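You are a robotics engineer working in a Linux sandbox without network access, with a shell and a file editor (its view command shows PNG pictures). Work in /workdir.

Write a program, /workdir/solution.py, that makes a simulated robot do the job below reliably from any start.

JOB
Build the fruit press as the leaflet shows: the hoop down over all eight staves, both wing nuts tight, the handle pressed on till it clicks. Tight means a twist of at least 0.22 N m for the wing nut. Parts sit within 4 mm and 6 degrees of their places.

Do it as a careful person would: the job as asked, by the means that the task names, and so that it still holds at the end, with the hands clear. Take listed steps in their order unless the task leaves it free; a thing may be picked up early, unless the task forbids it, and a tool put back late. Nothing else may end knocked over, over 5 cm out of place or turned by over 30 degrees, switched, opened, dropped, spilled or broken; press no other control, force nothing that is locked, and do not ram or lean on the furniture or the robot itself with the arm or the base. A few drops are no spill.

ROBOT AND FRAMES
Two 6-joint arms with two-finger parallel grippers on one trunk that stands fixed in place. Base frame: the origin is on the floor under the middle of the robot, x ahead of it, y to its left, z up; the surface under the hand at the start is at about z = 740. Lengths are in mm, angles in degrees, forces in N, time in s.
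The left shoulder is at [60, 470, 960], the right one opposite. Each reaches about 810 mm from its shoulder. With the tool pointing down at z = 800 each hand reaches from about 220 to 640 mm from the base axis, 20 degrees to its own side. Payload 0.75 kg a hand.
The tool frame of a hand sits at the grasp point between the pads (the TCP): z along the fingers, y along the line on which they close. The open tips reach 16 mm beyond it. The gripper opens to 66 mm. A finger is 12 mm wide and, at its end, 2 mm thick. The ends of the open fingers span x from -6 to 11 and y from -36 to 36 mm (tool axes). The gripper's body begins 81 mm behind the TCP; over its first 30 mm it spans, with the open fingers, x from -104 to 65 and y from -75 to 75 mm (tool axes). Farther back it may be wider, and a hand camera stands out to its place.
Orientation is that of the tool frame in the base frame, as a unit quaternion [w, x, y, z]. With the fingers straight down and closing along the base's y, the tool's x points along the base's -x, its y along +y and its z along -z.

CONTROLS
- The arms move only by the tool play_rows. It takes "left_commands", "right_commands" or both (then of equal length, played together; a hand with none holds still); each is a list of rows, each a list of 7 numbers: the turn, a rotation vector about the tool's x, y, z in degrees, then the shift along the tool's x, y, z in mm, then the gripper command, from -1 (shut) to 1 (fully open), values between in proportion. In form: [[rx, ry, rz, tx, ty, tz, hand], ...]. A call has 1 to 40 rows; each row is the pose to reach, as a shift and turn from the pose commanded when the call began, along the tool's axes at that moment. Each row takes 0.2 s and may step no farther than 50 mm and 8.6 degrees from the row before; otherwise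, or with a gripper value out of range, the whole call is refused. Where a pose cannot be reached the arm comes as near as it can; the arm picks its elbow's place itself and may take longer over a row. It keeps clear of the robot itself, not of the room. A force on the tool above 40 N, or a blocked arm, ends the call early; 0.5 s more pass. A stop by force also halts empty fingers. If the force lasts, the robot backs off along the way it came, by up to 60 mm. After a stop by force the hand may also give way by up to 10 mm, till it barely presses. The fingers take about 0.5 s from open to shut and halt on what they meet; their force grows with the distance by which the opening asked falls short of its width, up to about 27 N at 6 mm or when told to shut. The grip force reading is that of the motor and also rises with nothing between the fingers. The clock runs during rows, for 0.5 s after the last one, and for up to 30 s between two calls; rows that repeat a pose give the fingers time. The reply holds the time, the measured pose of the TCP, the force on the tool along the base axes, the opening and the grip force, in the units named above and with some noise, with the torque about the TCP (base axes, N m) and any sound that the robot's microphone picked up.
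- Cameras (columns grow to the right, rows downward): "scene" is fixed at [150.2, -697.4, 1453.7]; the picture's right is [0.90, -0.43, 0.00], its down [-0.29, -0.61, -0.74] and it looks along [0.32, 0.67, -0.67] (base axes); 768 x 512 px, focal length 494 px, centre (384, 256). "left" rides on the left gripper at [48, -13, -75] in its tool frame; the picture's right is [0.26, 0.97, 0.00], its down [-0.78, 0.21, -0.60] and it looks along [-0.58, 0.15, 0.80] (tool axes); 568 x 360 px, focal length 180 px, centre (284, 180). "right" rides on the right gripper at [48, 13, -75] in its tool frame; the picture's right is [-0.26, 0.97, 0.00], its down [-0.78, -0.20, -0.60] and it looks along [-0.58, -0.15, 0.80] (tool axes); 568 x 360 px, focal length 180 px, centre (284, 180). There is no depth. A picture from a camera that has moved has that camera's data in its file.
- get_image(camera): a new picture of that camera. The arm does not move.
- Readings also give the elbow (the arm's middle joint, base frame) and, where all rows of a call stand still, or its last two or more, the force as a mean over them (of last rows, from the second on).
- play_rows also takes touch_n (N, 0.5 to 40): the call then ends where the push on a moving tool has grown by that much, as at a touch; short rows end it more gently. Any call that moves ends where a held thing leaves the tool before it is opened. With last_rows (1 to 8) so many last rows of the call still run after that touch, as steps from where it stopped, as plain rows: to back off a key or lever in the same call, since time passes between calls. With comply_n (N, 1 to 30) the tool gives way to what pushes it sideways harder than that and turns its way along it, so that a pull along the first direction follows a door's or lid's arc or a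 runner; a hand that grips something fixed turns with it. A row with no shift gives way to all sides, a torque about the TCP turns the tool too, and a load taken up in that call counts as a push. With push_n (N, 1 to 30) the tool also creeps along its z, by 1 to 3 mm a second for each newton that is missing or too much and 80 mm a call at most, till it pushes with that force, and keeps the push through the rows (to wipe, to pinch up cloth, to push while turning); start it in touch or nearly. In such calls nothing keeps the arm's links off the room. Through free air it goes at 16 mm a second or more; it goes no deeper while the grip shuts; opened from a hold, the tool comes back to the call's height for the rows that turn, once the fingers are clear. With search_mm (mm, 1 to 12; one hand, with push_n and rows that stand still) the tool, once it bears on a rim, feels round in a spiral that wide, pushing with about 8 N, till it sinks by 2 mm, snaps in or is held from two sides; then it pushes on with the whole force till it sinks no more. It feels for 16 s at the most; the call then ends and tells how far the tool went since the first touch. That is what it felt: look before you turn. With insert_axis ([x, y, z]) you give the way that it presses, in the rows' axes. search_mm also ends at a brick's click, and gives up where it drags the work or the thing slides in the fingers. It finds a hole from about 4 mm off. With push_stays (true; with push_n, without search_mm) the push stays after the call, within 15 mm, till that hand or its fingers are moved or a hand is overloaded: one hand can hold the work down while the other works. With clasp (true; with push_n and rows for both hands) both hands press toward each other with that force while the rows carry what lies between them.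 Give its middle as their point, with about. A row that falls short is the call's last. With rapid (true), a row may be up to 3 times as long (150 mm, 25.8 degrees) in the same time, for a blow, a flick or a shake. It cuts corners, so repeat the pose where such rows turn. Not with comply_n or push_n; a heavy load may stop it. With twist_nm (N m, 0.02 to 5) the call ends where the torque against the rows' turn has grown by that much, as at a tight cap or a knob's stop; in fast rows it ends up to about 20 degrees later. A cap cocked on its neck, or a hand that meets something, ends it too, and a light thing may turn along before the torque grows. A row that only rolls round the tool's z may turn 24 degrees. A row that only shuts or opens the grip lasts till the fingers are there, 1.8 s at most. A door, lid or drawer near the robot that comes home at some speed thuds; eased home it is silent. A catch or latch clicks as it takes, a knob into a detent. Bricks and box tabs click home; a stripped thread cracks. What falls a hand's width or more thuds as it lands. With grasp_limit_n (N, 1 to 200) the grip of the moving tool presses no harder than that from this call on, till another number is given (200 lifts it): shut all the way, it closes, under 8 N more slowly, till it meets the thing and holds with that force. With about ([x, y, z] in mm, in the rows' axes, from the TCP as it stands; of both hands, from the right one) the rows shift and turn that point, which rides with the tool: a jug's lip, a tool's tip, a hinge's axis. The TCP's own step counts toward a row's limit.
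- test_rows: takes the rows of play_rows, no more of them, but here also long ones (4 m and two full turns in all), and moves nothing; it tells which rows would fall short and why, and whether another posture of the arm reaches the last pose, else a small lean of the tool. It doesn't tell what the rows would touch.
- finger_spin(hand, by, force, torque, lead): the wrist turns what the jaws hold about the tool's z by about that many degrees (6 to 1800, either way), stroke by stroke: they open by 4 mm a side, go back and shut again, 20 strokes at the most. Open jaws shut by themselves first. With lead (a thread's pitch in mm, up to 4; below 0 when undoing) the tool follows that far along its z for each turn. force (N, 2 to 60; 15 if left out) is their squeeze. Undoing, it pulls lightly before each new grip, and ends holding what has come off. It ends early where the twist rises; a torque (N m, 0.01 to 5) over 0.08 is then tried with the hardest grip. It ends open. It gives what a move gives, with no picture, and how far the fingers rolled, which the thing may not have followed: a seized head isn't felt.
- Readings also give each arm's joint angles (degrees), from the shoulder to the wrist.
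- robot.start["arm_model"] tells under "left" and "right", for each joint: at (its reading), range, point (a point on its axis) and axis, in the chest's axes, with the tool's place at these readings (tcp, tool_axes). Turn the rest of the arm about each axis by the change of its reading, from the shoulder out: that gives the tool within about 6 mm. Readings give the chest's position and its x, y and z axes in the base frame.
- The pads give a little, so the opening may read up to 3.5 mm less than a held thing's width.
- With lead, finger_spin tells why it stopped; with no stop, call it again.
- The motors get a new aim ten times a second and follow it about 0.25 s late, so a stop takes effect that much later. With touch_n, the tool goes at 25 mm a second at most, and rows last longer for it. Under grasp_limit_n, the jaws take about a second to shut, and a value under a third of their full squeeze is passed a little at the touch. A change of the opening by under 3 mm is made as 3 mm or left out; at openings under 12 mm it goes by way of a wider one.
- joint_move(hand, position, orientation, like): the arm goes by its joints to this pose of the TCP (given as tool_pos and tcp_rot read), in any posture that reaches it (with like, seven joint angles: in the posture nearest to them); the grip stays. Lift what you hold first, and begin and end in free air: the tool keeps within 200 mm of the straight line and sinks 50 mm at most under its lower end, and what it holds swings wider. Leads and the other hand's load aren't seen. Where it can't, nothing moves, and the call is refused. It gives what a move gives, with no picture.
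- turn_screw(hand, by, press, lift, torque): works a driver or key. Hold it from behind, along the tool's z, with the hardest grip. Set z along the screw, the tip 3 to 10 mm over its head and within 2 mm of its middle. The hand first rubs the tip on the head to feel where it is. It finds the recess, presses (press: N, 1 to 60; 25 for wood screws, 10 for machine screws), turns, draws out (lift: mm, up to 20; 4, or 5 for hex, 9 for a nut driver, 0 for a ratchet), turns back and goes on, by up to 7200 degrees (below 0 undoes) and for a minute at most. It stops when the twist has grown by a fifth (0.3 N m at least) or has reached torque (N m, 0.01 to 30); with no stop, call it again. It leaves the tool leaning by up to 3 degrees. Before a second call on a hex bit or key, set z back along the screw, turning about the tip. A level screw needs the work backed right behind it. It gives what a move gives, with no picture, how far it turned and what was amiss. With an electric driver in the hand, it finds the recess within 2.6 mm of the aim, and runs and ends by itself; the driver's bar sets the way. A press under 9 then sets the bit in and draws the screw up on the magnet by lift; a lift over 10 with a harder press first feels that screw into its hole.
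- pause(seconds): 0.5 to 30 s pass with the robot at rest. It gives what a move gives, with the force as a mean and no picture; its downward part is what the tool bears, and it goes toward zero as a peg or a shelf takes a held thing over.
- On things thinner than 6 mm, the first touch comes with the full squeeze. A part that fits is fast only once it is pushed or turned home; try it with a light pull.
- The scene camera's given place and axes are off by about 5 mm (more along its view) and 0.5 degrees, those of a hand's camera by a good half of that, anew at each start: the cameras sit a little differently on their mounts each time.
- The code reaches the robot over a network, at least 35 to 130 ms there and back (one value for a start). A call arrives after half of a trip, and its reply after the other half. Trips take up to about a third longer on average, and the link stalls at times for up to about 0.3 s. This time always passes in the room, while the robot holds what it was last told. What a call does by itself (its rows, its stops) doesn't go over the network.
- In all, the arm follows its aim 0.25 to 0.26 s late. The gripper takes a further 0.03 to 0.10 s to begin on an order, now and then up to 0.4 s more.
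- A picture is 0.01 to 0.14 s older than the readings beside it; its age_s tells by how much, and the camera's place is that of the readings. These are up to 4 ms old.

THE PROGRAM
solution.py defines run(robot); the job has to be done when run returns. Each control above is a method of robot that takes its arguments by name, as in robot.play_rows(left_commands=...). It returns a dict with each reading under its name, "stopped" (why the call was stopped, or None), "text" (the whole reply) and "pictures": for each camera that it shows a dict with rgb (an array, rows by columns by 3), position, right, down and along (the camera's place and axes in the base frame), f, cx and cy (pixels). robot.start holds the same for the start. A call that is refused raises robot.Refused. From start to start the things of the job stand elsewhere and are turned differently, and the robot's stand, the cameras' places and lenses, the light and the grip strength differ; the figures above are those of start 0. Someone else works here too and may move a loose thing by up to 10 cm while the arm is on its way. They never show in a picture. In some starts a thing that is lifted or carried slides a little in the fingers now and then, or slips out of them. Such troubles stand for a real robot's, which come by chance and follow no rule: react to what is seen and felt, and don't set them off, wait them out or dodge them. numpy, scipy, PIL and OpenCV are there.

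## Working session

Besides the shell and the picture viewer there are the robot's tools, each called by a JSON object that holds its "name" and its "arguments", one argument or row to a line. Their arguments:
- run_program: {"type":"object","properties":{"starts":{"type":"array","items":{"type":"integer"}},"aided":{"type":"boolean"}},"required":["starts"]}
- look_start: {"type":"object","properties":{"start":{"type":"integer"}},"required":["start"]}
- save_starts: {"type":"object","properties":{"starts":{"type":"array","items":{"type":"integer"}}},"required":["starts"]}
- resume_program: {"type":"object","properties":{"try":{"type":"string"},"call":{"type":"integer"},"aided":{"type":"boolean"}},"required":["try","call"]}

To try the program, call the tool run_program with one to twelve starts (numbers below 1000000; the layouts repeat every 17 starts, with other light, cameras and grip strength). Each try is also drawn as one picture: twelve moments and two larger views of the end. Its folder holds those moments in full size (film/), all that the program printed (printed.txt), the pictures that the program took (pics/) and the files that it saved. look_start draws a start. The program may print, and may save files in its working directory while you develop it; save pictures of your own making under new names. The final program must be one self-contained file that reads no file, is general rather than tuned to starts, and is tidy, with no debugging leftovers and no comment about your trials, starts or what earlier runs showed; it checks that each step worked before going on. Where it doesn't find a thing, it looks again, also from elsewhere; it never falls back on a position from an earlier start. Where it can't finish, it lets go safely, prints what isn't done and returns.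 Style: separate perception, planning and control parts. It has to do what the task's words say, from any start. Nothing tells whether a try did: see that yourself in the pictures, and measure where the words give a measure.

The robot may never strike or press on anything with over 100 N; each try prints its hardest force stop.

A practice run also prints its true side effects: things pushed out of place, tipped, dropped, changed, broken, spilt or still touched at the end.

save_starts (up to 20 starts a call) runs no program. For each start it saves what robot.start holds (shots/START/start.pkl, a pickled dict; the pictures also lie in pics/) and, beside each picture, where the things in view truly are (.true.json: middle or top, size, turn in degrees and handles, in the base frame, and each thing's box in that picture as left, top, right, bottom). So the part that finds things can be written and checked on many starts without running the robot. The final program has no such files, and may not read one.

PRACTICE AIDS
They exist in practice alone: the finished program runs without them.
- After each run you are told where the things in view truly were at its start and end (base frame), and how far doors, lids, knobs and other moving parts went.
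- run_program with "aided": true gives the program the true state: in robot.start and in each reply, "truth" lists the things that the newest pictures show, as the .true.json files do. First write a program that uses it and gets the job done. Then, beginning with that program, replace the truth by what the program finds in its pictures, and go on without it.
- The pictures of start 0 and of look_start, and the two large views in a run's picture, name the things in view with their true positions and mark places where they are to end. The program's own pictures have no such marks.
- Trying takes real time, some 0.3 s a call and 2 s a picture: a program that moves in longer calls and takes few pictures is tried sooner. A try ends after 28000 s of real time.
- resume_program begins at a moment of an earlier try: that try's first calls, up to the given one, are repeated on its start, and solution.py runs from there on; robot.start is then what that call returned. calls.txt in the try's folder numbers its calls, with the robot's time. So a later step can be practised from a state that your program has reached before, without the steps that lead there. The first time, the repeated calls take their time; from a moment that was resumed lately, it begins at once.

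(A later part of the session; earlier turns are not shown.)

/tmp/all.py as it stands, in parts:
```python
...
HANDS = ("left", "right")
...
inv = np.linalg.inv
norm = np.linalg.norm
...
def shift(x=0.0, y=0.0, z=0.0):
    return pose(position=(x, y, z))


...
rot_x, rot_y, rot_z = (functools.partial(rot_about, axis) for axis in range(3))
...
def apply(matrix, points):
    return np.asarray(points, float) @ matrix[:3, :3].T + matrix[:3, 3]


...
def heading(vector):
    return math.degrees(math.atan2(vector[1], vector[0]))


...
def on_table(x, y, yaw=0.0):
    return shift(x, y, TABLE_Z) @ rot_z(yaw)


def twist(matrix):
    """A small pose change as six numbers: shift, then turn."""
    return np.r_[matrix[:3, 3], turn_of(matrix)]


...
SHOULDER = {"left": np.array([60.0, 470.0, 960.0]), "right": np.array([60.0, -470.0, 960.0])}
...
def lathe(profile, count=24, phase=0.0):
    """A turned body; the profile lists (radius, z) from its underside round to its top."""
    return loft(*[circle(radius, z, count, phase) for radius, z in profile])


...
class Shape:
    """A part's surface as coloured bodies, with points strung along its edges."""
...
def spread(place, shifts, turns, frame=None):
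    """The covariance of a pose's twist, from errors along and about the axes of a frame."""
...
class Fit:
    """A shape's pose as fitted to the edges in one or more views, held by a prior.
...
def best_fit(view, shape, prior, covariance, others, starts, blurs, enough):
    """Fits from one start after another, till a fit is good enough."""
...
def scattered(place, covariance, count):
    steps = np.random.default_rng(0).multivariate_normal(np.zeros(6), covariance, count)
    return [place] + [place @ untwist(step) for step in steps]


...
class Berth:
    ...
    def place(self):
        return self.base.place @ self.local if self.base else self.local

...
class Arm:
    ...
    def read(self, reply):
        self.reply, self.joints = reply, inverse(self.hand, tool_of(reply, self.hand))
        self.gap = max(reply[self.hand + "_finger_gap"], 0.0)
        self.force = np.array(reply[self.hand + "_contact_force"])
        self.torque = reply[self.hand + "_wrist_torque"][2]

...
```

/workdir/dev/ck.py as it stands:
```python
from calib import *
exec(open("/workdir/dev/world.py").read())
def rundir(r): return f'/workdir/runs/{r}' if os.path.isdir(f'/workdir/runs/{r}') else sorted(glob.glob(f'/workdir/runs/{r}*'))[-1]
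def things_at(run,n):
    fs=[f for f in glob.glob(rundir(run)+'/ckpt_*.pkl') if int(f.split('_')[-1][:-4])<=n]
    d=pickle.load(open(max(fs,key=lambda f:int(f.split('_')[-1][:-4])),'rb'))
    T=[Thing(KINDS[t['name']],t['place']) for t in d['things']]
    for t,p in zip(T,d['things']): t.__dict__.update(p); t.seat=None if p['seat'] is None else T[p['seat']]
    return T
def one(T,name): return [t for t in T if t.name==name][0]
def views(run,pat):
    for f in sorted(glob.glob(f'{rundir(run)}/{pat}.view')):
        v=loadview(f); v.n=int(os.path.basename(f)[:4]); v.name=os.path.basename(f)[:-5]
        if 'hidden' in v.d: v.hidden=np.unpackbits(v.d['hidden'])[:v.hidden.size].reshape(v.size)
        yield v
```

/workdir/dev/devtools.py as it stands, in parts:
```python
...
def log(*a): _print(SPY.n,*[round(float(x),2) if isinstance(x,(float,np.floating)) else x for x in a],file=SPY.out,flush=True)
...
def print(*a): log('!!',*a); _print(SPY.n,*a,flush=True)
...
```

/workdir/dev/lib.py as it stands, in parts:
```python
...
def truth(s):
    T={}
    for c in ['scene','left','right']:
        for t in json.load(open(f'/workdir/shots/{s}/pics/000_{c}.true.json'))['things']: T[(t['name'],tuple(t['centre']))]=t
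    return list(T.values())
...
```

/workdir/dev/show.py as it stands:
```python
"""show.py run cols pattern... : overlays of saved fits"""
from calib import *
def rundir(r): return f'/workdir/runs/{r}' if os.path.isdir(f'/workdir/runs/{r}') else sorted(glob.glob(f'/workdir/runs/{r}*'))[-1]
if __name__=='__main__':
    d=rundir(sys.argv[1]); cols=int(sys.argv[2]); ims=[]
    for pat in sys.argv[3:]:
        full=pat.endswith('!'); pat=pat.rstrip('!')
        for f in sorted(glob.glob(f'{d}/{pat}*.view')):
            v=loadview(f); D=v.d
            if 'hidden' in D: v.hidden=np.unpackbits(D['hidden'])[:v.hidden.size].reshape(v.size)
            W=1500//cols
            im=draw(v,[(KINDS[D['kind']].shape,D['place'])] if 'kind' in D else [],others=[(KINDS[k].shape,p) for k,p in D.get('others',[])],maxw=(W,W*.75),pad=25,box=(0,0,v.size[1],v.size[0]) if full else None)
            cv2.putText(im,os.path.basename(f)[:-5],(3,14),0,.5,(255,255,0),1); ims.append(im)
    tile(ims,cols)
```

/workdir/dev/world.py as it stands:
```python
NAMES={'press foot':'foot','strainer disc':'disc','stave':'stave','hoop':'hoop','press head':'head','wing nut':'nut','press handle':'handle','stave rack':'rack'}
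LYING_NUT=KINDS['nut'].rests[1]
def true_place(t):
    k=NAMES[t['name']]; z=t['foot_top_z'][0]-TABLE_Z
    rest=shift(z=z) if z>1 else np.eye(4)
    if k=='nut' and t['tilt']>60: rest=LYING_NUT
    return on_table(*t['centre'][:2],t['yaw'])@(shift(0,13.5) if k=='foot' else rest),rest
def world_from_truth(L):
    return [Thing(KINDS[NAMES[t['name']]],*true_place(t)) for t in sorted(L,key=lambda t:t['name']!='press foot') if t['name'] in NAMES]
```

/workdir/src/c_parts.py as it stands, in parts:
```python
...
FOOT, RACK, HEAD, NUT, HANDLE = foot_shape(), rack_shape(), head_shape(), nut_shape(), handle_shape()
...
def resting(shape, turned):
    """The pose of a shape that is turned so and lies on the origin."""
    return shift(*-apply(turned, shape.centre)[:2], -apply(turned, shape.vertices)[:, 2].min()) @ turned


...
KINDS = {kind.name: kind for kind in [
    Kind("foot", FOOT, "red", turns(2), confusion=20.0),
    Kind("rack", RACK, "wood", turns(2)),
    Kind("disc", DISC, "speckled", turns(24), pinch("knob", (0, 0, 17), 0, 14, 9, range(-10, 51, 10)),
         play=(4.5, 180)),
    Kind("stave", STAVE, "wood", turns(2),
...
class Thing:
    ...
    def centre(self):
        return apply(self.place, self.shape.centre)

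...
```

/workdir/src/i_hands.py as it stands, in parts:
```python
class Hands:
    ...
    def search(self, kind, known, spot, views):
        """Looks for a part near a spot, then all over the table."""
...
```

```bash
cd /workdir/runs; sed -n '/^130 == GRASP/,$p' 040_start4/log.txt | cut -c1-190 | grep -v "^13[0-9]   step"; cd ../dev; python3 show.py 040_start4 5 0146_held 0148_held 015?_held 016?_nut
```

```text
130 == GRASP nut right rolled -45 0.0 cost 5.13 open 47 [330.2 -62.2 749.2]
132 track nut 0.62 96 moved [0.  0.1 0. ] [0.1 0.  0.7]
132 track nut 0.41 99 moved [-0.5  1.3 -0.7] [-0.   0.  -6.8]
132 track nut 0.31 93 moved [-1.3  1.7 -0.4] [ -0.    0.  -12.8]
132 track nut 0.32 95 moved [-1.1 -1.8 -0.5] [-0.   0.  -4.9]
134 track nut 0.6 116 moved [ 0.1  0.1 -0.6] [ 0.  -0.2  0.7]
134 track nut 0.38 116 moved [-0.3  1.2 -0.7] [-0.1  0.  -6.9]
134 track nut 0.3 119 moved [-0.2  0.6 -0.4] [-0.1  0.  -7.3]
134 track nut 0.27 117 moved [-0.1  2.5 -2.8] [-0.1 -0.1 -4.2]
140   step to [330.  -59.9 742.7] miss [3.4 1.5 2. ] F [ 1.6 -1.7  7.9] gap 46.8
142   grip 0 39.3
143   step to [328.4 -51.1 756.7] miss [ 0.9  0.4 -0.5] F [ 2.8  2.1 -5.1] gap 39.3
144   step to [328.4 -51.1 766.7] miss [ 1.4  0.5 -0.3] F [ 3.5  3.3 -4.4] gap 39.3
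145   step to [328.4 -51.1 778.7] miss [ 0.5 -0.6  0.3] F [ 2.6  2.1 -4.8] gap 39.3
145 == LEAVE None cost 5.35 open 64 [ 425. -285.  740.]
146 held nut 0.74 119 slack 1 lips moved [-0.3 -5.1  0.1] [ 4.2 -1.8  1.3] at [334.6 -60.2 779.1] [([335.0, -62.0, 779.0], 6.0, 92)]
148 held nut 0.73 120 slack 1 lips moved [ 0.7 -0.  -0.8] [0.  0.9 0.3] at [ 420.6 -288.3  784. ] [([421.0, -289.0, 781.0], -62.0, 22)]
149 held nut 0.74 119 slack 0.12 lips moved [ 0. -0. -0.] [-0.  0.  0.] at [ 420.6 -288.2  784.1] [([421.0, -289.0, 781.0], -62.0, 22)]
150   step to [ 424.6 -285.5  752.4] miss [0.8 1.1 2. ] F [1.3 0.2 1.8] gap 39.3
151 held nut 0.71 119 slack 0.12 lips moved [-0.  0. -0.] [-0.  -0.1 -0. ] at [ 422.9 -286.2  764. ] [([423.0, -287.0, 761.0], -62.0, 23)]
152   step to [ 424.6 -285.5  747.4] miss [-1.6 -0.2  0.2] F [-0.3 -0.7  1.6] gap 39.3
153   step to [ 424.6 -285.5  747.4] miss [-1.9 -0.3 -0.8] F [-4.2 -2.6  2.4] gap 39.3
154   step to [ 424.6 -285.5  747.4] miss [ 0.5  0.9 -0.1] F [-2.3 -0.7  1.9] gap 39.3
155   step to [ 424.6 -285.5  747.4] miss [ 0.7  0.3 -1.7] F [ 2.7  1.1 -0.1] gap 16.5
156   step to [ 424.6 -285.5  744.6] miss [-0.9 -0.1  0.3] F [-3.2 -0.8  2.4] gap 16.5
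157   step to [ 424.6 -285.5  741.9] miss [-0.8 -0.1  3.1] F [-4.3 -2.   4.4] gap 16.5
158   step to [ 424.6 -285.5  739.1] miss [-0.5  0.1  5.5] F [-7.7 -3.3 11.7] gap 16.5
160   grip 64 64.2
161   step to [ 427.6 -283.6  769.5] miss [ 1.  -0.9  1.2] F [-0.6 -0.2 -2.9] gap 64.2
162   step to [ 437.9 -275.4  799.8] miss [ 0.4 -0.4 -0.5] F [-1.3  0.2 -2.6] gap 64.2
163 track nut 0.34 86 moved [-0.4  1.6  0.1] [-0.7  0.4 -0.3]
163 cpu 242.88
```

View /workdir/v/a.png

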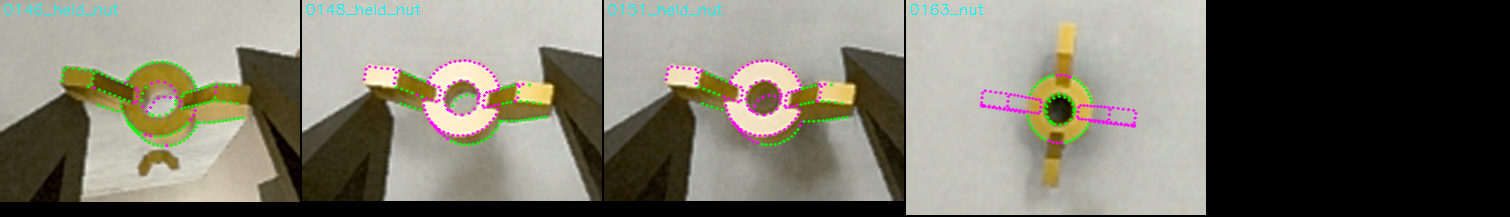

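```bash
cd /workdir/dev; cat > t_roll.py <<'E'
from ck import *
K=KINDS['nut']
for run in sorted(glob.glob('/workdir/runs/040_*')):
    out=[]
    for v in views(os.path.basename(run),'0*_nut'):
        if 'held' in v.name or v.d['rest'][2,2]>0.7 or v.n>300: continue
        c=apply(v.d['place'],NUT.centre)
        tr=[t for t in v.d['truth'] if NAMES.get(t['name'])=='nut' and norm(np.array(t['centre'])-c)<25]
        if not tr or abs(tr[0]['tilt']-90)>5: continue
        ax=v.d['place'][:3,2]
        res=[]
        for r0 in (-15,0,15):
            rest=resting(NUT,rot_x(90)@rot_z(r0)); pl=on_table(0,0,heading(ax)+90)@rest; pl=shift(*(c-apply(pl,NUT.centre))[:2])@pl
            cov=spread(pl,1.5,0.4,v.tool)+spread(pl,(3,3,0),(0,0,8),shift(*apply(pl,NUT.centre)))+spread(pl,0,(0,0,15),pl)
            f=best_fit(v,NUT,pl,cov,(),scattered(pl,cov,2),(2.8,1.6,.9),.9); res.append((f.support,np.degrees(np.arcsin(f.place[2,0])),apply(f.place,NUT.centre)[2]))
        s,r,z=max(res); out.append(f'{v.n}:{r:.0f}({s:.2f},{z-749.1:.1f})')
    print(os.path.basename(run),' '.join(out),flush=True)
E
python3 t_roll.py
```

```text
040_start0 29:2(0.81,1.1) 31:0(0.82,0.5)
040_start10 46:15(0.72,-0.5) 49:15(0.74,-1.1) 64:-31(0.28,-0.3) 72:35(0.43,-0.2) 80:14(0.75,0.1) 83:15(0.77,-0.6) 145:-0(0.75,-0.5) 148:-0(0.79,-0.5)
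040_start11 30:-0(0.78,1.4) 32:-0(0.76,1.7) 61:-0(0.78,-1.6) 63:-0(0.78,-1.8)
040_start13 30:-0(0.66,2.9) 33:-0(0.72,3.3) 64:-1(0.77,0.6) 67:0(0.78,1.8)
040_start2 30:-3(0.83,-1.2) 32:0(0.82,-1.9) 63:-3(0.82,0.5) 65:0(0.79,1.2)
040_start3 30:2(0.83,-0.3) 49:7(0.81,0.5) 54:13(0.76,-0.3) 59:4(0.81,0.5) 64:13(0.75,-0.0) 69:6(0.82,0.7) 74:14(0.76,-0.2) 79:2(0.80,0.4) 84:14(0.76,-0.2) 89:-1(0.81,0.4)
040_start4 30:-2(0.79,-0.2) 33:-1(0.78,-0.7) 59:12(0.76,0.0) 61:15(0.69,-0.1) 66:15(0.70,-0.2) 68:15(0.69,-0.1) 96:-2(0.82,0.0) 98:-3(0.77,-0.5) 125:-10(0.79,0.1) 128:-15(0.69,-0.2) 132:-16(0.71,0.2) 134:-15(0.74,-0.6)
040_start5 30:-1(0.57,1.6) 33:-1(0.73,2.4) 63:-3(0.79,2.8) 65:-5(0.81,3.9)
040_start6 31:-2(0.70,0.9) 33:-0(0.67,1.6) 61:-10(0.77,-0.8) 63:-15(0.73,-0.6) 66:-15(0.73,-0.7) 95:-0(0.75,1.2) 98:-1(0.79,1.3)
040_start7 30:0(0.73,-0.3) 32:-0(0.74,-0.3) 48:-11(0.78,-0.4) 52:-15(0.65,0.2) 56:-15(0.66,0.2) 58:-15(0.64,-0.0) 88:18(0.79,-0.4) 90:15(0.72,0.3) 92:15(0.69,-0.2)
040_start8 29:-1(0.75,0.9) 31:-0(0.71,0.7) 58:1(0.74,0.5) 61:14(0.75,-0.2) 65:13(0.72,0.1) 68:15(0.76,0.6) 102:-3(0.72,0.2) 104:-2(0.65,0.2)
040_start9 30:-1(0.68,-0.6) 32:0(0.66,0.2) 62:-1(0.71,0.0) 65:-1(0.77,-0.6)
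```

```bash
cd /workdir/dev; cat > t_lay.py <<'E'
from ck import *
for s in range(17):
    W=world_from_truth(truth(s))
    print(s,' '.join(f"{t.name}({t.centre[0]:.0f},{t.centre[1]:.0f}|{min(norm(t.centre[:2]-SHOULDER[h][:2]) for h in HANDS):.0f})" for t in W if t.name!='stave'))
E
python3 t_lay.py; cd ../runs; for r in 03[2-9]* 040*; do grep -h -B0 -E "not where it was" $r/log.txt 2>/dev/null | sed "s/^/$r /" | cut -c1-80; done | head -40
```

```text
0 foot(527,-43|633) disc(303,-124|423) hoop(345,-319|323) head(570,-291|541) nut(324,-25|517) nut(561,119|612) handle(329,181|395) rack(551,240|542)
1 foot(454,-5|609) disc(626,-44|708) hoop(331,-312|314) head(497,-313|464) nut(287,-131|408) nut(387,-182|436) handle(509,406|454) rack(473,240|473)
2 foot(454,-38|585) disc(334,-345|301) hoop(404,-511|346) head(610,-310|573) nut(534,325|496) nut(303,-162|392) handle(370,284|362) rack(439,166|486)
3 foot(469,-7|618) disc(278,-75|451) hoop(324,-318|305) head(624,-315|585) nut(461,-228|468) nut(287,51|477) handle(584,225|578) rack(392,197|430)
4 foot(508,-9|643) disc(319,-209|368) hoop(348,-414|293) head(558,-281|533) nut(423,152|483) nut(368,231|390) handle(668,113|705) rack(529,260|514)
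5 foot(630,-114|672) disc(371,-231|392) hoop(388,-435|330) head(621,-370|570) nut(301,126|420) nut(328,-67|484) handle(678,218|667) rack(514,134|565)
6 foot(519,-57|618) disc(304,-36|498) hoop(342,-363|302) head(590,-448|530) nut(356,-215|391) nut(304,166|390) handle(627,323|586) rack(453,164|498)
7 foot(507,-57|609) disc(408,-269|402) hoop(419,-459|359) head(626,-346|579) nut(419,134|492) nut(692,-129|718) handle(377,241|391) rack(559,207|564)
8 foot(443,-85|543) disc(300,-268|314) hoop(304,-428|248) head(534,-422|476) nut(271,-166|370) nut(265,-65|454) handle(334,163|411) rack(515,144|560)
9 foot(508,-52|613) disc(344,-240|365) hoop(389,-432|331) head(628,-310|590) nut(310,56|484) nut(344,-135|439) handle(570,267|549) rack(525,160|559)
10 foot(499,-38|616) disc(293,-161|387) hoop(340,-330|313) head(602,-334|559) nut(273,-30|489) nut(402,375|355) handle(304,302|296) rack(529,209|537)
11 foot(536,-9|662) disc(302,-157|396) hoop(354,-373|310) head(538,-387|485) nut(321,47|497) nut(298,280|305) handle(550,337|508) rack(481,213|493)
12 foot(568,-78|642) disc(394,-127|479) hoop(384,-444|325) head(621,-409|564) nut(361,129|455) nut(388,-29|550) handle(547,318|510) rack(528,148|568)
13 foot(578,-31|679) disc(388,-223|411) hoop(402,-378|354) head(647,-346|600) nut(302,-81|458) nut(315,42|498) handle(743,227|725) rack(506,186|529)
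14 foot(508,-60|607) disc(313,-75|469) hoop(316,-398|266) head(599,-374|547) nut(296,96|442) nut(291,-198|357) handle(630,187|636) rack(451,212|468)
15 foot(598,-108|649) disc(376,-228|398) hoop(339,-408|286) head(559,-432|500) nut(326,-132|430) nut(384,18|556) handle(386,359|344) rack(439,172|482)
16 foot(523,-18|648) disc(316,-222|356) hoop(375,-469|315) head(568,-271|546) nut(318,-64|481) nut(368,79|498) handle(368,354|329) rack(555,247|543)
034_start0 65 !! Trying again: the nut is not where it was.
034_start6 102 !! Trying again: the nut is not where it was.
034_start6 --
034_start6 115 !! Trying again: the nut is not where it was.
034_start6 --
034_start6 128 !! Trying again: the nut is not where it was.
034_start6 --
034_start6 140 !! Trying again: the nut is not where it was.
034_start6 --
034_start6 152 !! Trying again: the nut is not where it was.
034_start6 --
034_start6 164 !! Trying again: the nut is not where it was.
034_start6 --
034_start6 176 !! Trying again: the nut is not where it was.
034_start6 --
034_start6 188 !! Trying again: the nut is not where it was.
036_start10 450 !! Trying again: the stave is not where it was.
036_start10 --
036_start10 496 !! Trying again: the stave is not where it was.
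036_start10 --
036_start10 526 !! Trying again: the stave is not where it was.
036_start10 --
036_start10 556 !! Trying again: the stave is not where it was.
036_start10 --
036_start10 586 !! Trying again: the stave is not where it was.
036_start10 --
036_start10 616 !! Trying again: the stave is not where it was.
036_start10 --
036_start10 646 !! Trying again: the stave is not where it was.
036_start10 --
036_start10 676 !! Trying again: the stave is not where it was.
040_start10 30 !! Trying again: the nut is not where it was.
040_start10 --
040_start10 64 !! Trying again: the nut is not where it was.
040_start10 --
040_start10 97 !! Trying again: the nut is not where it was.
040_start2 188 !! Trying again: the disc is not where it was.
040_start3 33 !! Trying again: the nut is not where it was.
040_start7 225 !! Trying again: the disc is not where it was.
```

```bash
cd /workdir/runs; sed -n '/^701 == LEAVE/,/^738 == NOT/p' 040_start10/log.txt | cut -c1-170; sed -n '/^848 == LEAVE/,/^870 == LEFT/p' 040_start10/log.txt | cut -c1-170; cd ../dev; python3 show.py 040_start10 3 0704_held 0707_held 0717_held 0717_foot 0866_held 0870_hoop
```

```text
701 == LEAVE foot cost 0.04 open 42 [350.1 -19.9 875.8]
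702 held hoop 0.68 300 slack 1 lips moved [-2.8 -0.9 -0.8] [ 0.5 -0.2 -1.2] at [ 339.1 -337.   780.7] [([341.0, -332.0, 780.0], 94.0, 0)]
705 held hoop 0.74 299 slack 1 lips moved [ 0.1 -0.1 -0.1] [ 0.  -0.1  0.6] at [ 456.1 -229.8  916.3] [([454.0, -224.0, 916.0], -67.0, 1)]
707 track foot 0.62 756 moved [ 2.8 -2.  -1.5] [-0.3 -0.4  0.1]
707 held hoop 0.68 299 slack 0.12 lips moved [ 0.1  0.  -0. ] [-0.1  0.1  0. ] at [350.  -22.7 919.7] [([346.0, -18.0, 921.0], -40.0, 0)]
708   step to [352.7 -21.8 898.3] miss [-1.8  1.2  1.6] F [-0.2  0.7 -0.3] gap 16.8
709   step to [352.7 -21.8 898.3] miss [-0.4  0.8  0.6] F [-0.1  0.6  0.3] gap 16.8
710 track foot 0.63 737 moved [-0.1 -0.1  0.6] [0. 0. 0.]
710 held hoop 0.68 299 slack 0.12 lips moved [ 0.   0.  -0.1] [0. 0. 0.] at [353.5 -23.2 908.1] [([350.0, -19.0, 909.0], -40.0, 0)]
711   step to [352.6 -21.9 893.9] miss [-0.6  0.2  0.4] F [-0.5  0.1 -0.1] gap 16.8
712   step to [352.6 -21.9 890.6] miss [ 0.6 -0.8 -0.3] F [0.1 0.5 0.1] gap 16.8
713   step to [352.6 -21.9 887.2] miss [ 0.  -0.5 -0.8] F [-0.4  0.9  0.1] gap 16.8
714   step to [352.6 -21.9 883.9] miss [0.4 1.  2.3] F [-0.4  2.2  4.8] gap 16.8
715   step to [352.6 -21.9 880.6] miss [0.6 1.7 5.5] F [-0.5 -0.1  7. ] gap 16.8
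716   step to [352.6 -21.9 877.2] miss [-0.   5.4  9.3] F [-0.1  2.9 13.5] gap 16.8
717 track foot 0.61 787 moved [ 0.6 -0.  -0.2] [ 0.1 -0.  -0. ]
717 held hoop 0.66 299 slack 0.12 lips moved [ 0.  0. -0.] [-0. -0.  0.] at [354.2 -18.7 895.8] [([350.0, -14.0, 897.0], -40.0, 1)]
717 == NOT IN hoop [[ 1.1  3.4 12.2]]
719   step to [352.3 -16.2 894.9] miss [-1.2 -3.2 -4.1] F [ 0.9  0.  -5.4] gap 16.8
720   step to [352.3 -16.2 904.9] miss [ 0.2 -1.2 -1.8] F [ 0.5  0.6 -4.6] gap 16.8
721   step to [352.3 -16.2 909.6] miss [ 0.5 -0.6 -1.2] F [ 0.3  0.1 -4.4] gap 16.8
722 held hoop 0.68 298 slack 1 lips moved [ 0.   0.1 -0.1] [-0.   0.1  0.4] at [354.2 -19.1 917.8] [([350.0, -15.0, 919.0], -40.0, 1)]
724 held hoop 0.75 304 slack 1 lips moved [-0.  -0.2  0.1] [ 0.3 -0.1  0.8] at [ 455.5 -225.4  922.5] [([454.0, -219.0, 922.0], -65.0, 0)]
726 track foot 0.63 755 moved [-0.2  0.3 -0.3] [-0.  -0.   0.1]
726 held hoop 0.68 305 slack 0.12 lips moved [ 0.   0.1 -0. ] [-0.1  0.1 -0. ] at [352.6 -22.7 919.7] [([349.0, -18.0, 921.0], -39.0, 0)]
727   step to [353.  -21.6 898.4] miss [-0.6  0.5  0.8] F [-0.3  1.   0.3] gap 16.8
728 track foot 0.63 749 moved [-0.1 -0.4  0.1] [-0.   0.1 -0.1]
728 held hoop 0.68 303 slack 0.12 lips moved [ 0.   0.  -0.1] [-0.  -0.1  0. ] at [354.  -23.3 908.4] [([350.0, -19.0, 909.0], -39.0, 0)]
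729   step to [352.9 -22.1 893.5] miss [-0.9  0.5 -0.4] F [-0.2 -0.2  0.5] gap 16.8
730   step to [352.9 -22.1 893.5] miss [-1.   0.4 -0.6] F [ 0.3 -0.3 -0.7] gap 16.8
731   step to [352.9 -22.1 893.5] miss [-1.2  0.  -1.3] F [-1.5 -2.  -0.1] gap 16.8
732   step to [352.9 -22.1 893.5] miss [ 0.5 -0.9 -2.2] F [-2.4 -2.5 -2.2] gap 16.8
733   step to [352.9 -22.1 890.2] miss [ 0.9 -0.7 -0.6] F [-0.4  1.3 -0.9] gap 16.8
734   step to [352.9 -22.1 886.8] miss [ 1.4 -0.3  2.4] F [ 0.6 -1.   0.8] gap 16.8
735   step to [352.9 -22.1 883.5] miss [ 1.4 -0.5  2.3] F [0.8 0.4 2.3] gap 16.8
736   step to [352.9 -22.1 880.2] miss [0.5 1.7 5.7] F [-1.4 -0.6  5.7] gap 16.8
737   step to [352.9 -22.1 876.8] miss [0.9 3.3 9.5] F [-0.1  1.1 10.2] gap 16.8
738 track foot 0.62 799 moved [0.1 0.3 0.5] [-0.1  0.1  0. ]
738 held hoop 0.67 303 slack 0.12 lips moved [ 0.   0.  -0.1] [-0. -0.  0.] at [355.  -20.7 895.6] [([351.0, -16.0, 896.0], -39.0, 1)]
738 == NOT IN hoop [[ 2.   1.2 11.7]]
848 == LEAVE foot cost 2.04 open 42 [353.  -21.9 874.7]
849 held hoop 0.64 183 slack 1 lips moved [-3.1  0.3 -0.5] [-1.1 -0.2  1.6] at [ 412.2 -267.3  778.7] [([413.0, -262.0, 779.0], 93.0, 1)]
851 held hoop 0.65 184 slack 1 lips moved [0.  0.1 0.1] [ 0.1 -0.5  0.3] at [ 474.8 -217.1  915.9] [([473.0, -211.0, 916.0], -20.0, 1)]
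853 track foot 0.64 405 moved [-1.5  0.5 -1.2] [0.4 0.3 0. ]
853 held hoop 0.53 184 slack 0.12 lips moved [-0.   0.  -0.2] [-0.1 -0.1  0. ] at [353.5 -22.3 919.1] [([350.0, -18.0, 920.0], 5.0, 1)]
854   step to [351.7 -21.6 897.5] miss [-0.2 -0.6  1. ] F [-0.6  1.1  0.9] gap 16.9
855 track foot 0.62 432 moved [-0.2  0.9  0.8] [-0.2 -0.2  0.1]
855 held hoop 0.52 183 slack 0.12 lips moved [ 0. -0. -0.] [-0.  0.  0.] at [352.8 -21.7 907.6] [([349.0, -18.0, 909.0], 5.0, 1)]
856   step to [351.4 -20.6 893.2] miss [ 0.7 -0.5  0.5] F [1.1 0.8 0.4] gap 16.9
857   step to [351.4 -20.6 893.2] miss [-0.5 -1.5 -2.2] F [-3.2 -5.3 -1.7] gap 16.9
858   step to [351.4 -20.6 893.2] miss [-0.3 -0.6 -1.6] F [-3.5 -5.  -2.4] gap 16.9
859   step to [351.4 -20.6 889.9] miss [0.6 0.8 0.7] F [ 0.1 -1.3 -0.3] gap 16.9
860   step to [351.4 -20.6 886.6] miss [0.7 0.6 1.1] F [0.8 0.3 0.9] gap 16.9
861   step to [351.4 -20.6 883.2] miss [0.2 0.4 1.4] F [0.1 0.2 0.7] gap 16.9
862   step to [351.4 -20.6 879.9] miss [-0.6 -0.3 -0.7] F [ 0.4 -0.9 -1. ] gap 16.9
863   step to [351.4 -20.6 876.6] miss [-0.4  0.2 -0.6] F [-0.4 -1.4  0.6] gap 16.9
864   step to [351.4 -20.6 873.2] miss [0.5 1.7 0.3] F [1.8 2.4 6.9] gap 16.9
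865 track foot 0.65 477 moved [ 0.3 -0.1  0.4] [-0.2  0.1 -0.2]
865 held hoop 0.44 154 slack 0.12 lips moved [-0.2  0.1 -0.9] [-0.3 -0.7 -0. ] at [353.3 -18.6 883.8] [([350.0, -14.0, 885.0], 5.0, 0)]
867   grip 42 41.9
868   step to [300.7 -50.6 902.6] miss [-1.3 -1.7 -0.8] F [ 0.8  0.3 -2.7] gap 41.9
869   step to [301.2 -50.5 935.6] miss [-0.7  0.6  0.1] F [-1.1  0.4 -2.2] gap 41.9
870 track foot 0.62 580 moved [-0.2 -0.1  0.2] [0.3 0.1 0.1]
870 track hoop 0.77 284 moved [ 1.2  2.5 -0.5] [-0.1 -0.6  0.7]
870 == LEFT hoop [351.7 -20.9 883.8] -149 [([350.0, -15.0, 885.0], 5.0, 0)] foot [([335.0, -19.0, 845.0], -81.0, 0)]
```

View /workdir/v/a.png

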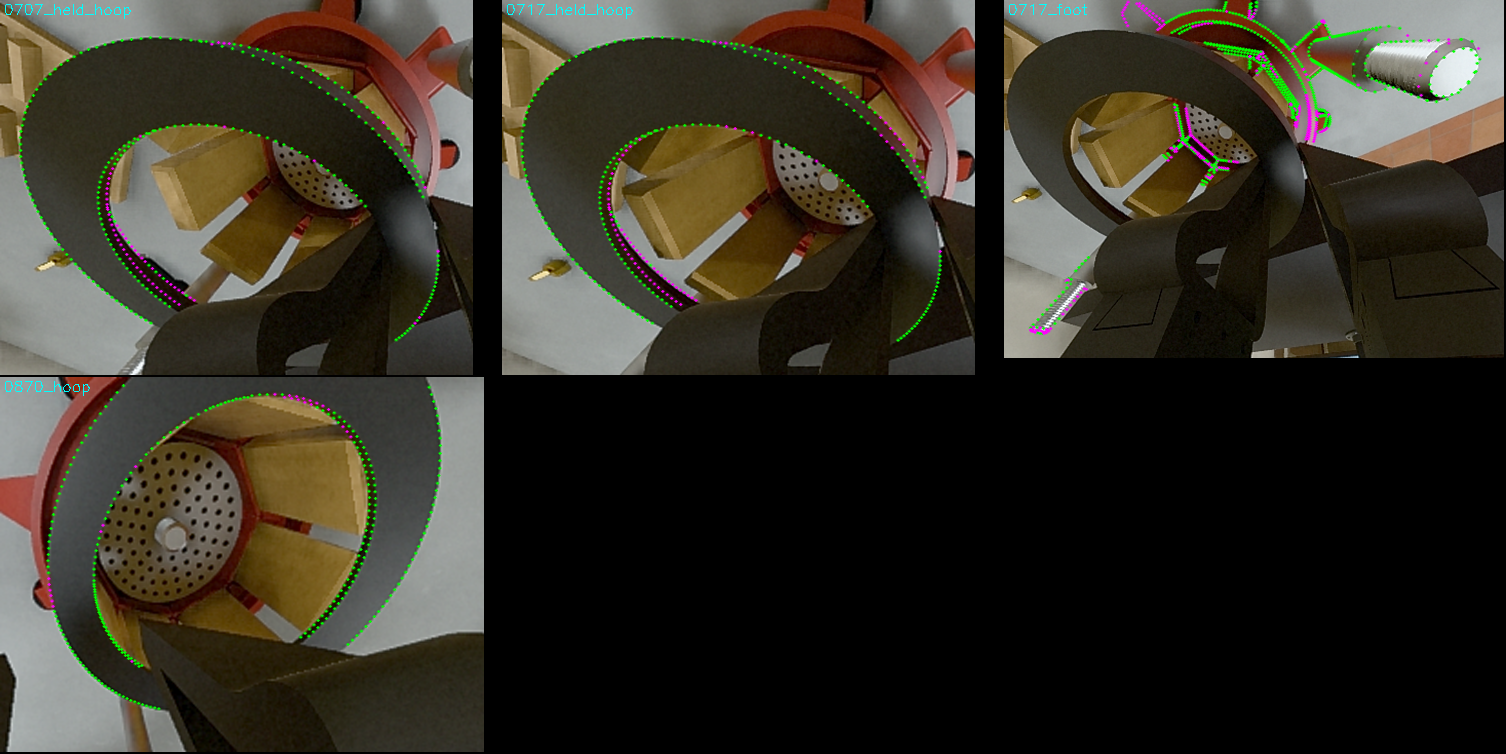

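```bash
cd /workdir/runs; grep "NOT IN" 040_*/log.txt | cut -c1-100; for s in 0 11; do echo "### $s"; tail -28 040_start$s/log.txt | cut -c1-170; done
```

```text
040_start10/log.txt:717 == NOT IN hoop [[ 1.1  3.4 12.2]]
040_start10/log.txt:738 == NOT IN hoop [[ 2.   1.2 11.7]]
040_start10/log.txt:756 == NOT IN hoop [[ 1.  -1.5 11.7]]
040_start10/log.txt:774 == NOT IN hoop [[ 2.2  0.8 11.8]]
040_start10/log.txt:792 == NOT IN hoop [[ 1.1  3.9 11.4]]
040_start10/log.txt:811 == NOT IN hoop [[-0.   2.3 12.1]]
040_start8/log.txt:696 == NOT IN head [[ 1.8  1.2 27.4]
040_start9/log.txt:632 == NOT IN hoop [[-1.8 -0.8 11.6]]
040_start9/log.txt:655 == NOT IN hoop [[ 0.3  2.7 12. ]]
040_start9/log.txt:673 == NOT IN hoop [[-0.3 -0.7 11.8]]
040_start9/log.txt:691 == NOT IN hoop [[ 2.3  1.8 11.8]]
040_start9/log.txt:710 == NOT IN hoop [[ 0.4  0.8 11.3]]
040_start9/log.txt:732 == NOT IN hoop [[-1.9  1.1 11.9]]
### 0
212 == LEAVE foot cost 0.75 open 38 [359.2  -4.9 789.8]
213 held disc 0.75 114 slack 1 lips moved [-1.1 -0.4  0.2] [ 0.4 -0.7  0. ] at [ 547.8 -466.2  786.9] [([550.0, -463.0, 785.0], -162.0, 1)]
215 held disc 0.73 111 slack 1 lips moved [-0.   0.1 -0.8] [-0.9  0.9  0.2] at [ 464.5 -228.2  843.2] [([465.0, -223.0, 838.0], -46.0, 1)]
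217 track foot 0.72 1002 moved [ 0.8 -0.8  0.9] [-0.   0.2  0.1]
217 held disc 0.74 118 slack 0.12 lips moved [ 0.2 -0.1 -0.5] [0.2 0.6 0. ] at [360.6  -7.2 839. ] [([361.0, -3.0, 833.0], -20.0, 0)]
218   step to [359.8  -5.8 815.7] miss [-1.3  1.9 -0.7] F [-3.  -4.  -0.2] gap 15.0
219   step to [359.8  -5.8 815.7] miss [ 1.1 -1.8 -0.7] F [ 2.1  4.6 -2.6] gap 15.0
220   step to [359.8  -5.8 815.7] miss [ 1.4 -1.4 -0.5] F [ 3.2  3.8 -2.9] gap 15.0
221   step to [359.8  -5.8 815.7] miss [ 1.2 -1.3 -0.3] F [ 0.9  0.3 -2.9] gap 15.0
222 track foot 0.7 1019 moved [-0.5 -0.5  1.1] [-0.1  0.1 -0. ]
222 held disc 0.75 121 slack 0.12 lips moved [-0.  -0.  -0.4] [ 0.  -0.3  0. ] at [361.1  -9.7 829.1] [([362.0, -5.0, 823.0], -20.0, 1)]
223   step to [359.3  -6.3 811.8] miss [2.8 2.1 0.5] F [2.3 3.  1. ] gap 15.0
224   step to [359.3  -6.3 811.8] miss [ 0.2  0.5 -1.9] F [3.3 3.  0.2] gap 15.0
225   step to [359.3  -6.3 808.3] miss [0.2 0.4 1.3] F [-2.8 -6.1  0.7] gap 15.0
226   step to [359.3  -6.3 804.8] miss [0.2 0.3 0.4] F [3.9 4.2 1.4] gap 15.0
227   step to [359.3  -6.3 801.3] miss [0.2 0.2 3.6] F [-0.3 -1.4  1.2] gap 15.0
228   step to [359.3  -6.3 797.8] miss [-0.   0.5  1.7] F [1.4 1.  0.9] gap 15.0
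229   step to [359.3  -6.3 794.3] miss [0.1 0.6 1.9] F [2.2 0.7 6.2] gap 15.0
230   step to [359.3  -6.3 790.8] miss [0.1 0.8 5.2] F [ 1.6  1.6 10.3] gap 15.0
231   step to [359.3  -6.3 790.8] miss [0.6 1.2 5.1] F [ 0.4  1.  13.2] gap 15.0
232 track foot 0.69 1046 moved [ 0.1 -0.  -0. ] [0.1 0.  0.1]
232 held disc 0.75 118 slack 0.12 lips moved [ 0.   0.1 -0.1] [-0.1  0.2 -0. ] at [359.7  -7.8 809.2] [([361.0, -3.0, 803.0], -20.0, 0)]
234   grip 38 38.0
235   step to [360.6  -6.1 825.1] miss [1.1 0.8 0.5] F [-0.5 -0.4 -3. ] gap 38.0
236   step to [360.9  -6.6 858.1] miss [ 0.3 -0.2  0.1] F [-0.8 -0.3 -2.3] gap 38.0
237 track foot 0.66 1497 moved [0.1 0.1 0.4] [-0.   0.  -0.1]
237 track disc 0.79 154 moved [ 0.8 -1.4  5.9] [ 0.2  1.2 -0.4]
237 cpu 246.47
### 11
342   step to [ 455.9 -269.8  751.1] miss [-0.2 -0.1 -1.4] F [ 2.1  1.  -4.3] gap 14.9
343   step to [ 455.9 -269.8  761.1] miss [ 0.5 -0.   1. ] F [ 1.1  0.4 -3.5] gap 14.9
344   step to [ 455.9 -269.8  773.1] miss [-0.7 -0.4 -1.7] F [-1.   0.  -3.5] gap 14.9
344 == LEAVE foot cost 0.68 open 38 [352.5  -7.9 789.8]
345 held disc 0.74 114 slack 1 lips moved [ 0.4 -1.2  0.1] [ 0.8 -0.7  0.2] at [ 454.4 -271.1  784.7] [([454.0, -277.0, 782.0], -134.0, 0)]
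348 held disc 0.75 116 slack 1 lips moved [ 0.   0.1 -0.1] [-0.3  0.6  0.1] at [ 417.6 -227.7  839.4] [([418.0, -233.0, 837.0], 65.0, 1)]
350 track foot 0.76 841 moved [-1.8 -1.2 -2. ] [0.2 0.  0. ]
350 held disc 0.76 120 slack 0.12 lips moved [ 0.1 -0.  -0.5] [-0.   0.2  0. ] at [350.7  -9.8 840.7] [([354.0, -15.0, 839.0], 88.0, 1)]
351   step to [350.6  -8.9 812.8] miss [0.6 0.3 0.4] F [0.8 1.1 1.4] gap 14.9
352 track foot 0.75 881 moved [-0.2 -0.4  0.2] [-0.   0.   0.1]
352 held disc 0.75 121 slack 0.12 lips moved [ 0.  -0.  -0.1] [-0.  -0.1 -0. ] at [350.4 -10.3 826.3] [([353.0, -15.0, 824.0], 88.0, 0)]
353   step to [350.4  -9.3 808. ] miss [1.  1.1 1. ] F [-1.  -0.8  0.9] gap 14.9
354   step to [350.4  -9.3 808. ] miss [-0.6 -0.3  0.2] F [ 4.6  8.2 -3. ] gap 14.9
355   step to [350.4  -9.3 804.5] miss [ 0.4  0.1 -0.7] F [-0.1 -3.2 -0.1] gap 14.9
356   step to [350.4  -9.3 801. ] miss [ 0.6 -0.4  0.6] F [-1.5 -3.   1.2] gap 14.9
357   step to [350.4  -9.3 797.5] miss [ 0.3 -0.5 -1.2] F [ 0.   0.2 -0.1] gap 14.9
358   step to [350.4  -9.3 794. ] miss [ 0.6  0.2 -0.3] F [0.1 0.8 1.9] gap 14.9
359   step to [350.4  -9.3 790.5] miss [ 0.6 -0.2  1.3] F [-1.9 -2.9  4.8] gap 14.9
360   step to [350.4  -9.3 787. ] miss [ 0.7 -0.2  4.8] F [-3.2 -6.   8.2] gap 14.9
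361   step to [350.4  -9.3 787. ] miss [1.  0.2 4.8] F [-5.2 -8.8 11.7] gap 14.9
362 track foot 0.74 903 moved [ 0.4 -0.1  0.4] [-0.  0. -0.]
362 held disc 0.77 120 slack 0.12 lips moved [-0.  -0.  -0.1] [-0.   0.1  0. ] at [350.4 -10.8 805.3] [([353.0, -15.0, 803.0], 88.0, 0)]
364   grip 38 38.0
365   step to [352.   -8.3 819.8] miss [-0.3  0.   0.6] F [-0.8  0.5 -2.8] gap 38.0
366   step to [351.9  -8.6 852.8] miss [ 0.1  1.3 -0.3] F [ 0.4 -0.8 -2.8] gap 38.0
367 track foot 0.71 1310 moved [-0.5  0.3 -0.6] [-0.1 -0.   0. ]
367 track disc 0.8 154 moved [ 0.4 -0.3  4.9] [-0.8  0.5  0.1]
367 cpu 119.04
```

```bash
cd /workdir/dev; python3 - <<'E'
from ck import *
import collections
S=collections.defaultdict(list)
for s in range(17):
    for t in truth(s):
        if t['name'] in NAMES: S[NAMES[t['name']]].append(tuple(t['size']))
for k in S: print(k,collections.Counter(S[k]))
E
cd ../runs; for r in 040_start*; do echo $r $(grep -E "track disc" $r/log.txt | awk '{print $1":"$4}' | tr '\n' ' ') "|" $(grep -E "track disc" $r/log.txt | sed 's/.*moved \[\([^]]*\)\].*/\1/' | awk '{print $3}' | tr '\n' ' '); done; cd ../dev; python3 show.py 040_start0 4 0213_held 0215_held 0232_held 0237_disc
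```

```text
foot Counter({(228.0, 197.0, 211.0): 17})
disc Counter({(89.0, 89.0, 26.0): 17})
stave Counter({(34.0, 10.0, 100.0): 136})
hoop Counter({(139.0, 139.0, 18.0): 17})
head Counter({(232.0, 92.0, 121.0): 17})
nut Counter({(42.0, 18.0, 22.0): 34})
handle Counter({(26.0, 110.0, 23.0): 17})
rack Counter({(130.0, 190.0, 26.0): 17})
040_start0 61:0.69 63:0.69 89:0.73 200:0.76 202:0.74 237:0.79 | 5.7 0.1 3.8 2.7 -0.1 5.9
040_start10 178:0.76 180:0.75 209:0.72 317:0.72 319:0.72 351:0.81 | 3.7 -0.4 4.1 4. 0.7 3.8
040_start11 93:0.75 95:0.73 121:0.7 331:0.75 334:0.74 367:0.8 | 2. -0.2 2.6 3.1 0.1 4.9
040_start13 96:0.76 98:0.72 124:0.81 285:0.78 288:0.75 326:0.81 | 5.1 0. 3.9 3.3 0.5 3.6
040_start2 188:0.11 196:0.14 196:0.1 196:0.15 204:0.71 206:0.71 241:0.79 | -1. 0.4 0.1 0.4 3.9 -0.2 4.4
040_start3 |
040_start4 |
040_start5 96:0.75 98:0.72 122:0.8 487:0.74 489:0.73 524:0.82 | 7.3 -0.1 6.3 6.2 -0.1 3.9
040_start6 126:0.76 128:0.7 153:0.72 299:0.75 301:0.74 336:0.81 | 3.9 -0.1 4.7 5. -0.4 3.5
040_start7 222:0.79 225:0.14 233:0.16 233:0.12 233:0.15 241:0.72 243:0.67 274:0.76 | 2.7 -2.4 -2.8 -2.2 -1.6 2.7 -0.1 4.
040_start8 261:0.8 263:0.73 295:0.78 | 3.6 -0.3 3.4
040_start9 98:0.74 100:0.74 128:0.8 233:0.75 236:0.72 274:0.81 | 4.4 -0.4 3.9 4.1 0.2 3.3
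```

View /workdir/v/a.png

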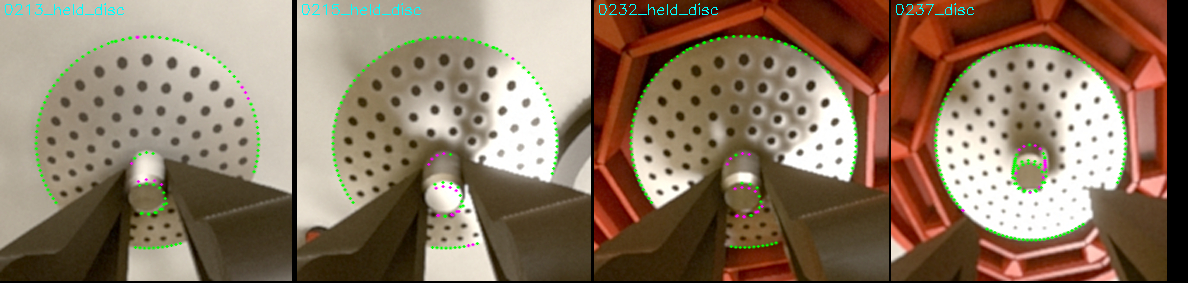

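```bash
cd /workdir/dev; cat > t_disc.py <<'E'
from ck import *
V=[v for r in sorted(glob.glob('/workdir/runs/040_*')) for v in views(os.path.basename(r),'0*_disc') if 'held' not in v.name and v.d['doubt']>=1.5 and norm(twist(inv(v.d['prior'])@v.d['place'])[:3])<14]
print(len(V))
for t,kr,kt in [(2,7,26),(4,7,26),(5,7,26),(6,7,26),(6,8,26),(6,7.5,26),(5,8,26)]:
  for lo in (0,t-2):
    S=Shape([("steel", lathe([(44.5, lo), (44.5, t)], 40)), ("steel", lathe([(kr, t), (kr, kt-1), (kr-1, kt)], 16))]); R=[]
    for v in V:
        pl=v.d['place']; cov=spread(pl,4,0.4,v.tool)+spread(pl,(3,3,0),(0,0,8))
        f=Fit([v],S,pl,cov,(),pl,(2.8,1.6,.9,.9))
        if f.support>.5 and abs(v.d['prior'][2,3]-740)<1e-3 or abs(v.d['prior'][2,3]-790)<3: R.append((f.support,f.place[2,3]-v.d['prior'][2,3],v.d['prior'][2,3]>770))
    R=np.array(R); print(t,lo,kr,kt,len(R),R[:,0].mean().round(3),'table',R[R[:,2]==0,1].mean().round(1),'seated',R[R[:,2]==1,1].mean().round(1),R[R[:,2]==1,1].std().round(1))
E
python3 t_disc.py; cd ../runs; python3 - <<'E'
import re,glob,collections,numpy as np
S=collections.defaultdict(list)
for f in sorted(glob.glob('040_*/log.txt')):
    L=open(f).read().split('\n')
    for i,l in enumerate(L):
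        if '== LEFT' in l:
            name=l.split()[3]; n=l.split()[0]
            c=[x for x in L[max(0,i-8):i] if x.startswith(n+' track '+name)]
            if c:
                m=re.search(r'track \w+ ([\d.]+) (\d+) moved \[(.*?)\] \[(.*?)\]',c[0]); seated=any(x.startswith(n+' track') and name not in x for x in L[i-8:i])
                S[name,seated].append([float(m[1]),int(m[2]),*map(float,m[3].split()),*map(float,m[4].split())])
np.set_printoptions(precision=2,suppress=True,linewidth=200)
for k,v in sorted(S.items()):
    v=np.array(v); print(k,len(v),'sup',v[:,0].mean().round(2),v[:,0].min(),'xy max',np.sort(np.hypot(v[:,2],v[:,3]))[-3:],'z',v[:,4].mean().round(1),v[:,4].min(),v[:,4].max(),'tilt',np.sort(np.hypot(v[:,5],v[:,6]))[-3:],'yaw',np.sort(abs(v[:,7]))[-2:])
E
```

```text
55
2 0 7 26 35 0.765 table 4.3 seated 4.2 0.8
2 0 7 26 35 0.765 table 4.3 seated 4.2 0.8
4 0 7 26 35 0.765 table 2.5 seated 2.3 0.9
4 2 7 26 35 0.767 table 2.5 seated 2.4 0.8
5 0 7 26 35 0.758 table 1.6 seated 1.5 0.8
5 3 7 26 35 0.762 table 1.6 seated 1.5 0.8
6 0 7 26 35 0.751 table 0.6 seated 0.6 0.8
6 4 7 26 35 0.758 table 0.6 seated 0.7 0.8
6 0 8 26 35 0.772 table 0.5 seated 0.3 0.8
6 4 8 26 35 0.779 table 0.6 seated 0.3 0.7
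6 0 7.5 26 35 0.769 table 0.5 seated 0.5 0.8
6 4 7.5 26 35 0.777 table 0.6 seated 0.5 0.8
5 0 8 26 35 0.774 table 1.5 seated 1.2 0.8
5 3 8 26 35 0.778 table 1.5 seated 1.2 0.8
('disc', False) 7 sup 0.75 0.7 xy max [2.51 2.97 3.54] z 4.2 2.6 6.3 tilt [1.71 1.88 2.56] yaw [0.6 0.7]
('disc', True) 8 sup 0.8 0.76 xy max [1.4  1.62 1.89] z 3.7 3.3 4.4 tilt [1.7  1.8  1.93] yaw [0.3 0.4]
('foot', False) 31 sup 0.71 0.67 xy max [2.86 3.96 4.93] z -0.0 -1.0 1.2 tilt [0.22 0.32 0.32] yaw [0.8 1.5]
('handle', True) 5 sup 0.58 0.51 xy max [0.58 0.63 1.94] z 0.2 -0.9 2.4 tilt [0.92 1.2  1.22] yaw [0.2 1.1]
('head', True) 7 sup 0.71 0.66 xy max [1.   1.06 1.17] z 0.8 0.4 1.1 tilt [0.64 0.7  0.73] yaw [0.2 0.3]
('hoop', False) 2 sup 0.56 0.55 xy max [1.63 3.85] z -0.8 -1.1 -0.4 tilt [0.3 0.3] yaw [0.1 0.5]
('hoop', True) 7 sup 0.73 0.68 xy max [2.36 2.5  2.77] z -0.3 -0.9 0.3 tilt [0.36 0.41 0.61] yaw [0.7 1. ]
('nut', False) 25 sup 0.72 0.59 xy max [ 5.58 11.14 11.8 ] z 0.5 -2.8 2.6 tilt [1.22 1.5  3.86] yaw [5.5 6.1]
('nut', True) 13 sup 0.73 0.68 xy max [0.81 0.81 0.9 ] z 1.6 0.6 2.2 tilt [0.54 0.67 0.81] yaw [0.4 0.5]
('stave', True) 65 sup 0.76 0.65 xy max [1.61 1.63 1.92] z 0.2 -1.4 1.9 tilt [1.33 1.39 1.41] yaw [0.9 1. ]
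```

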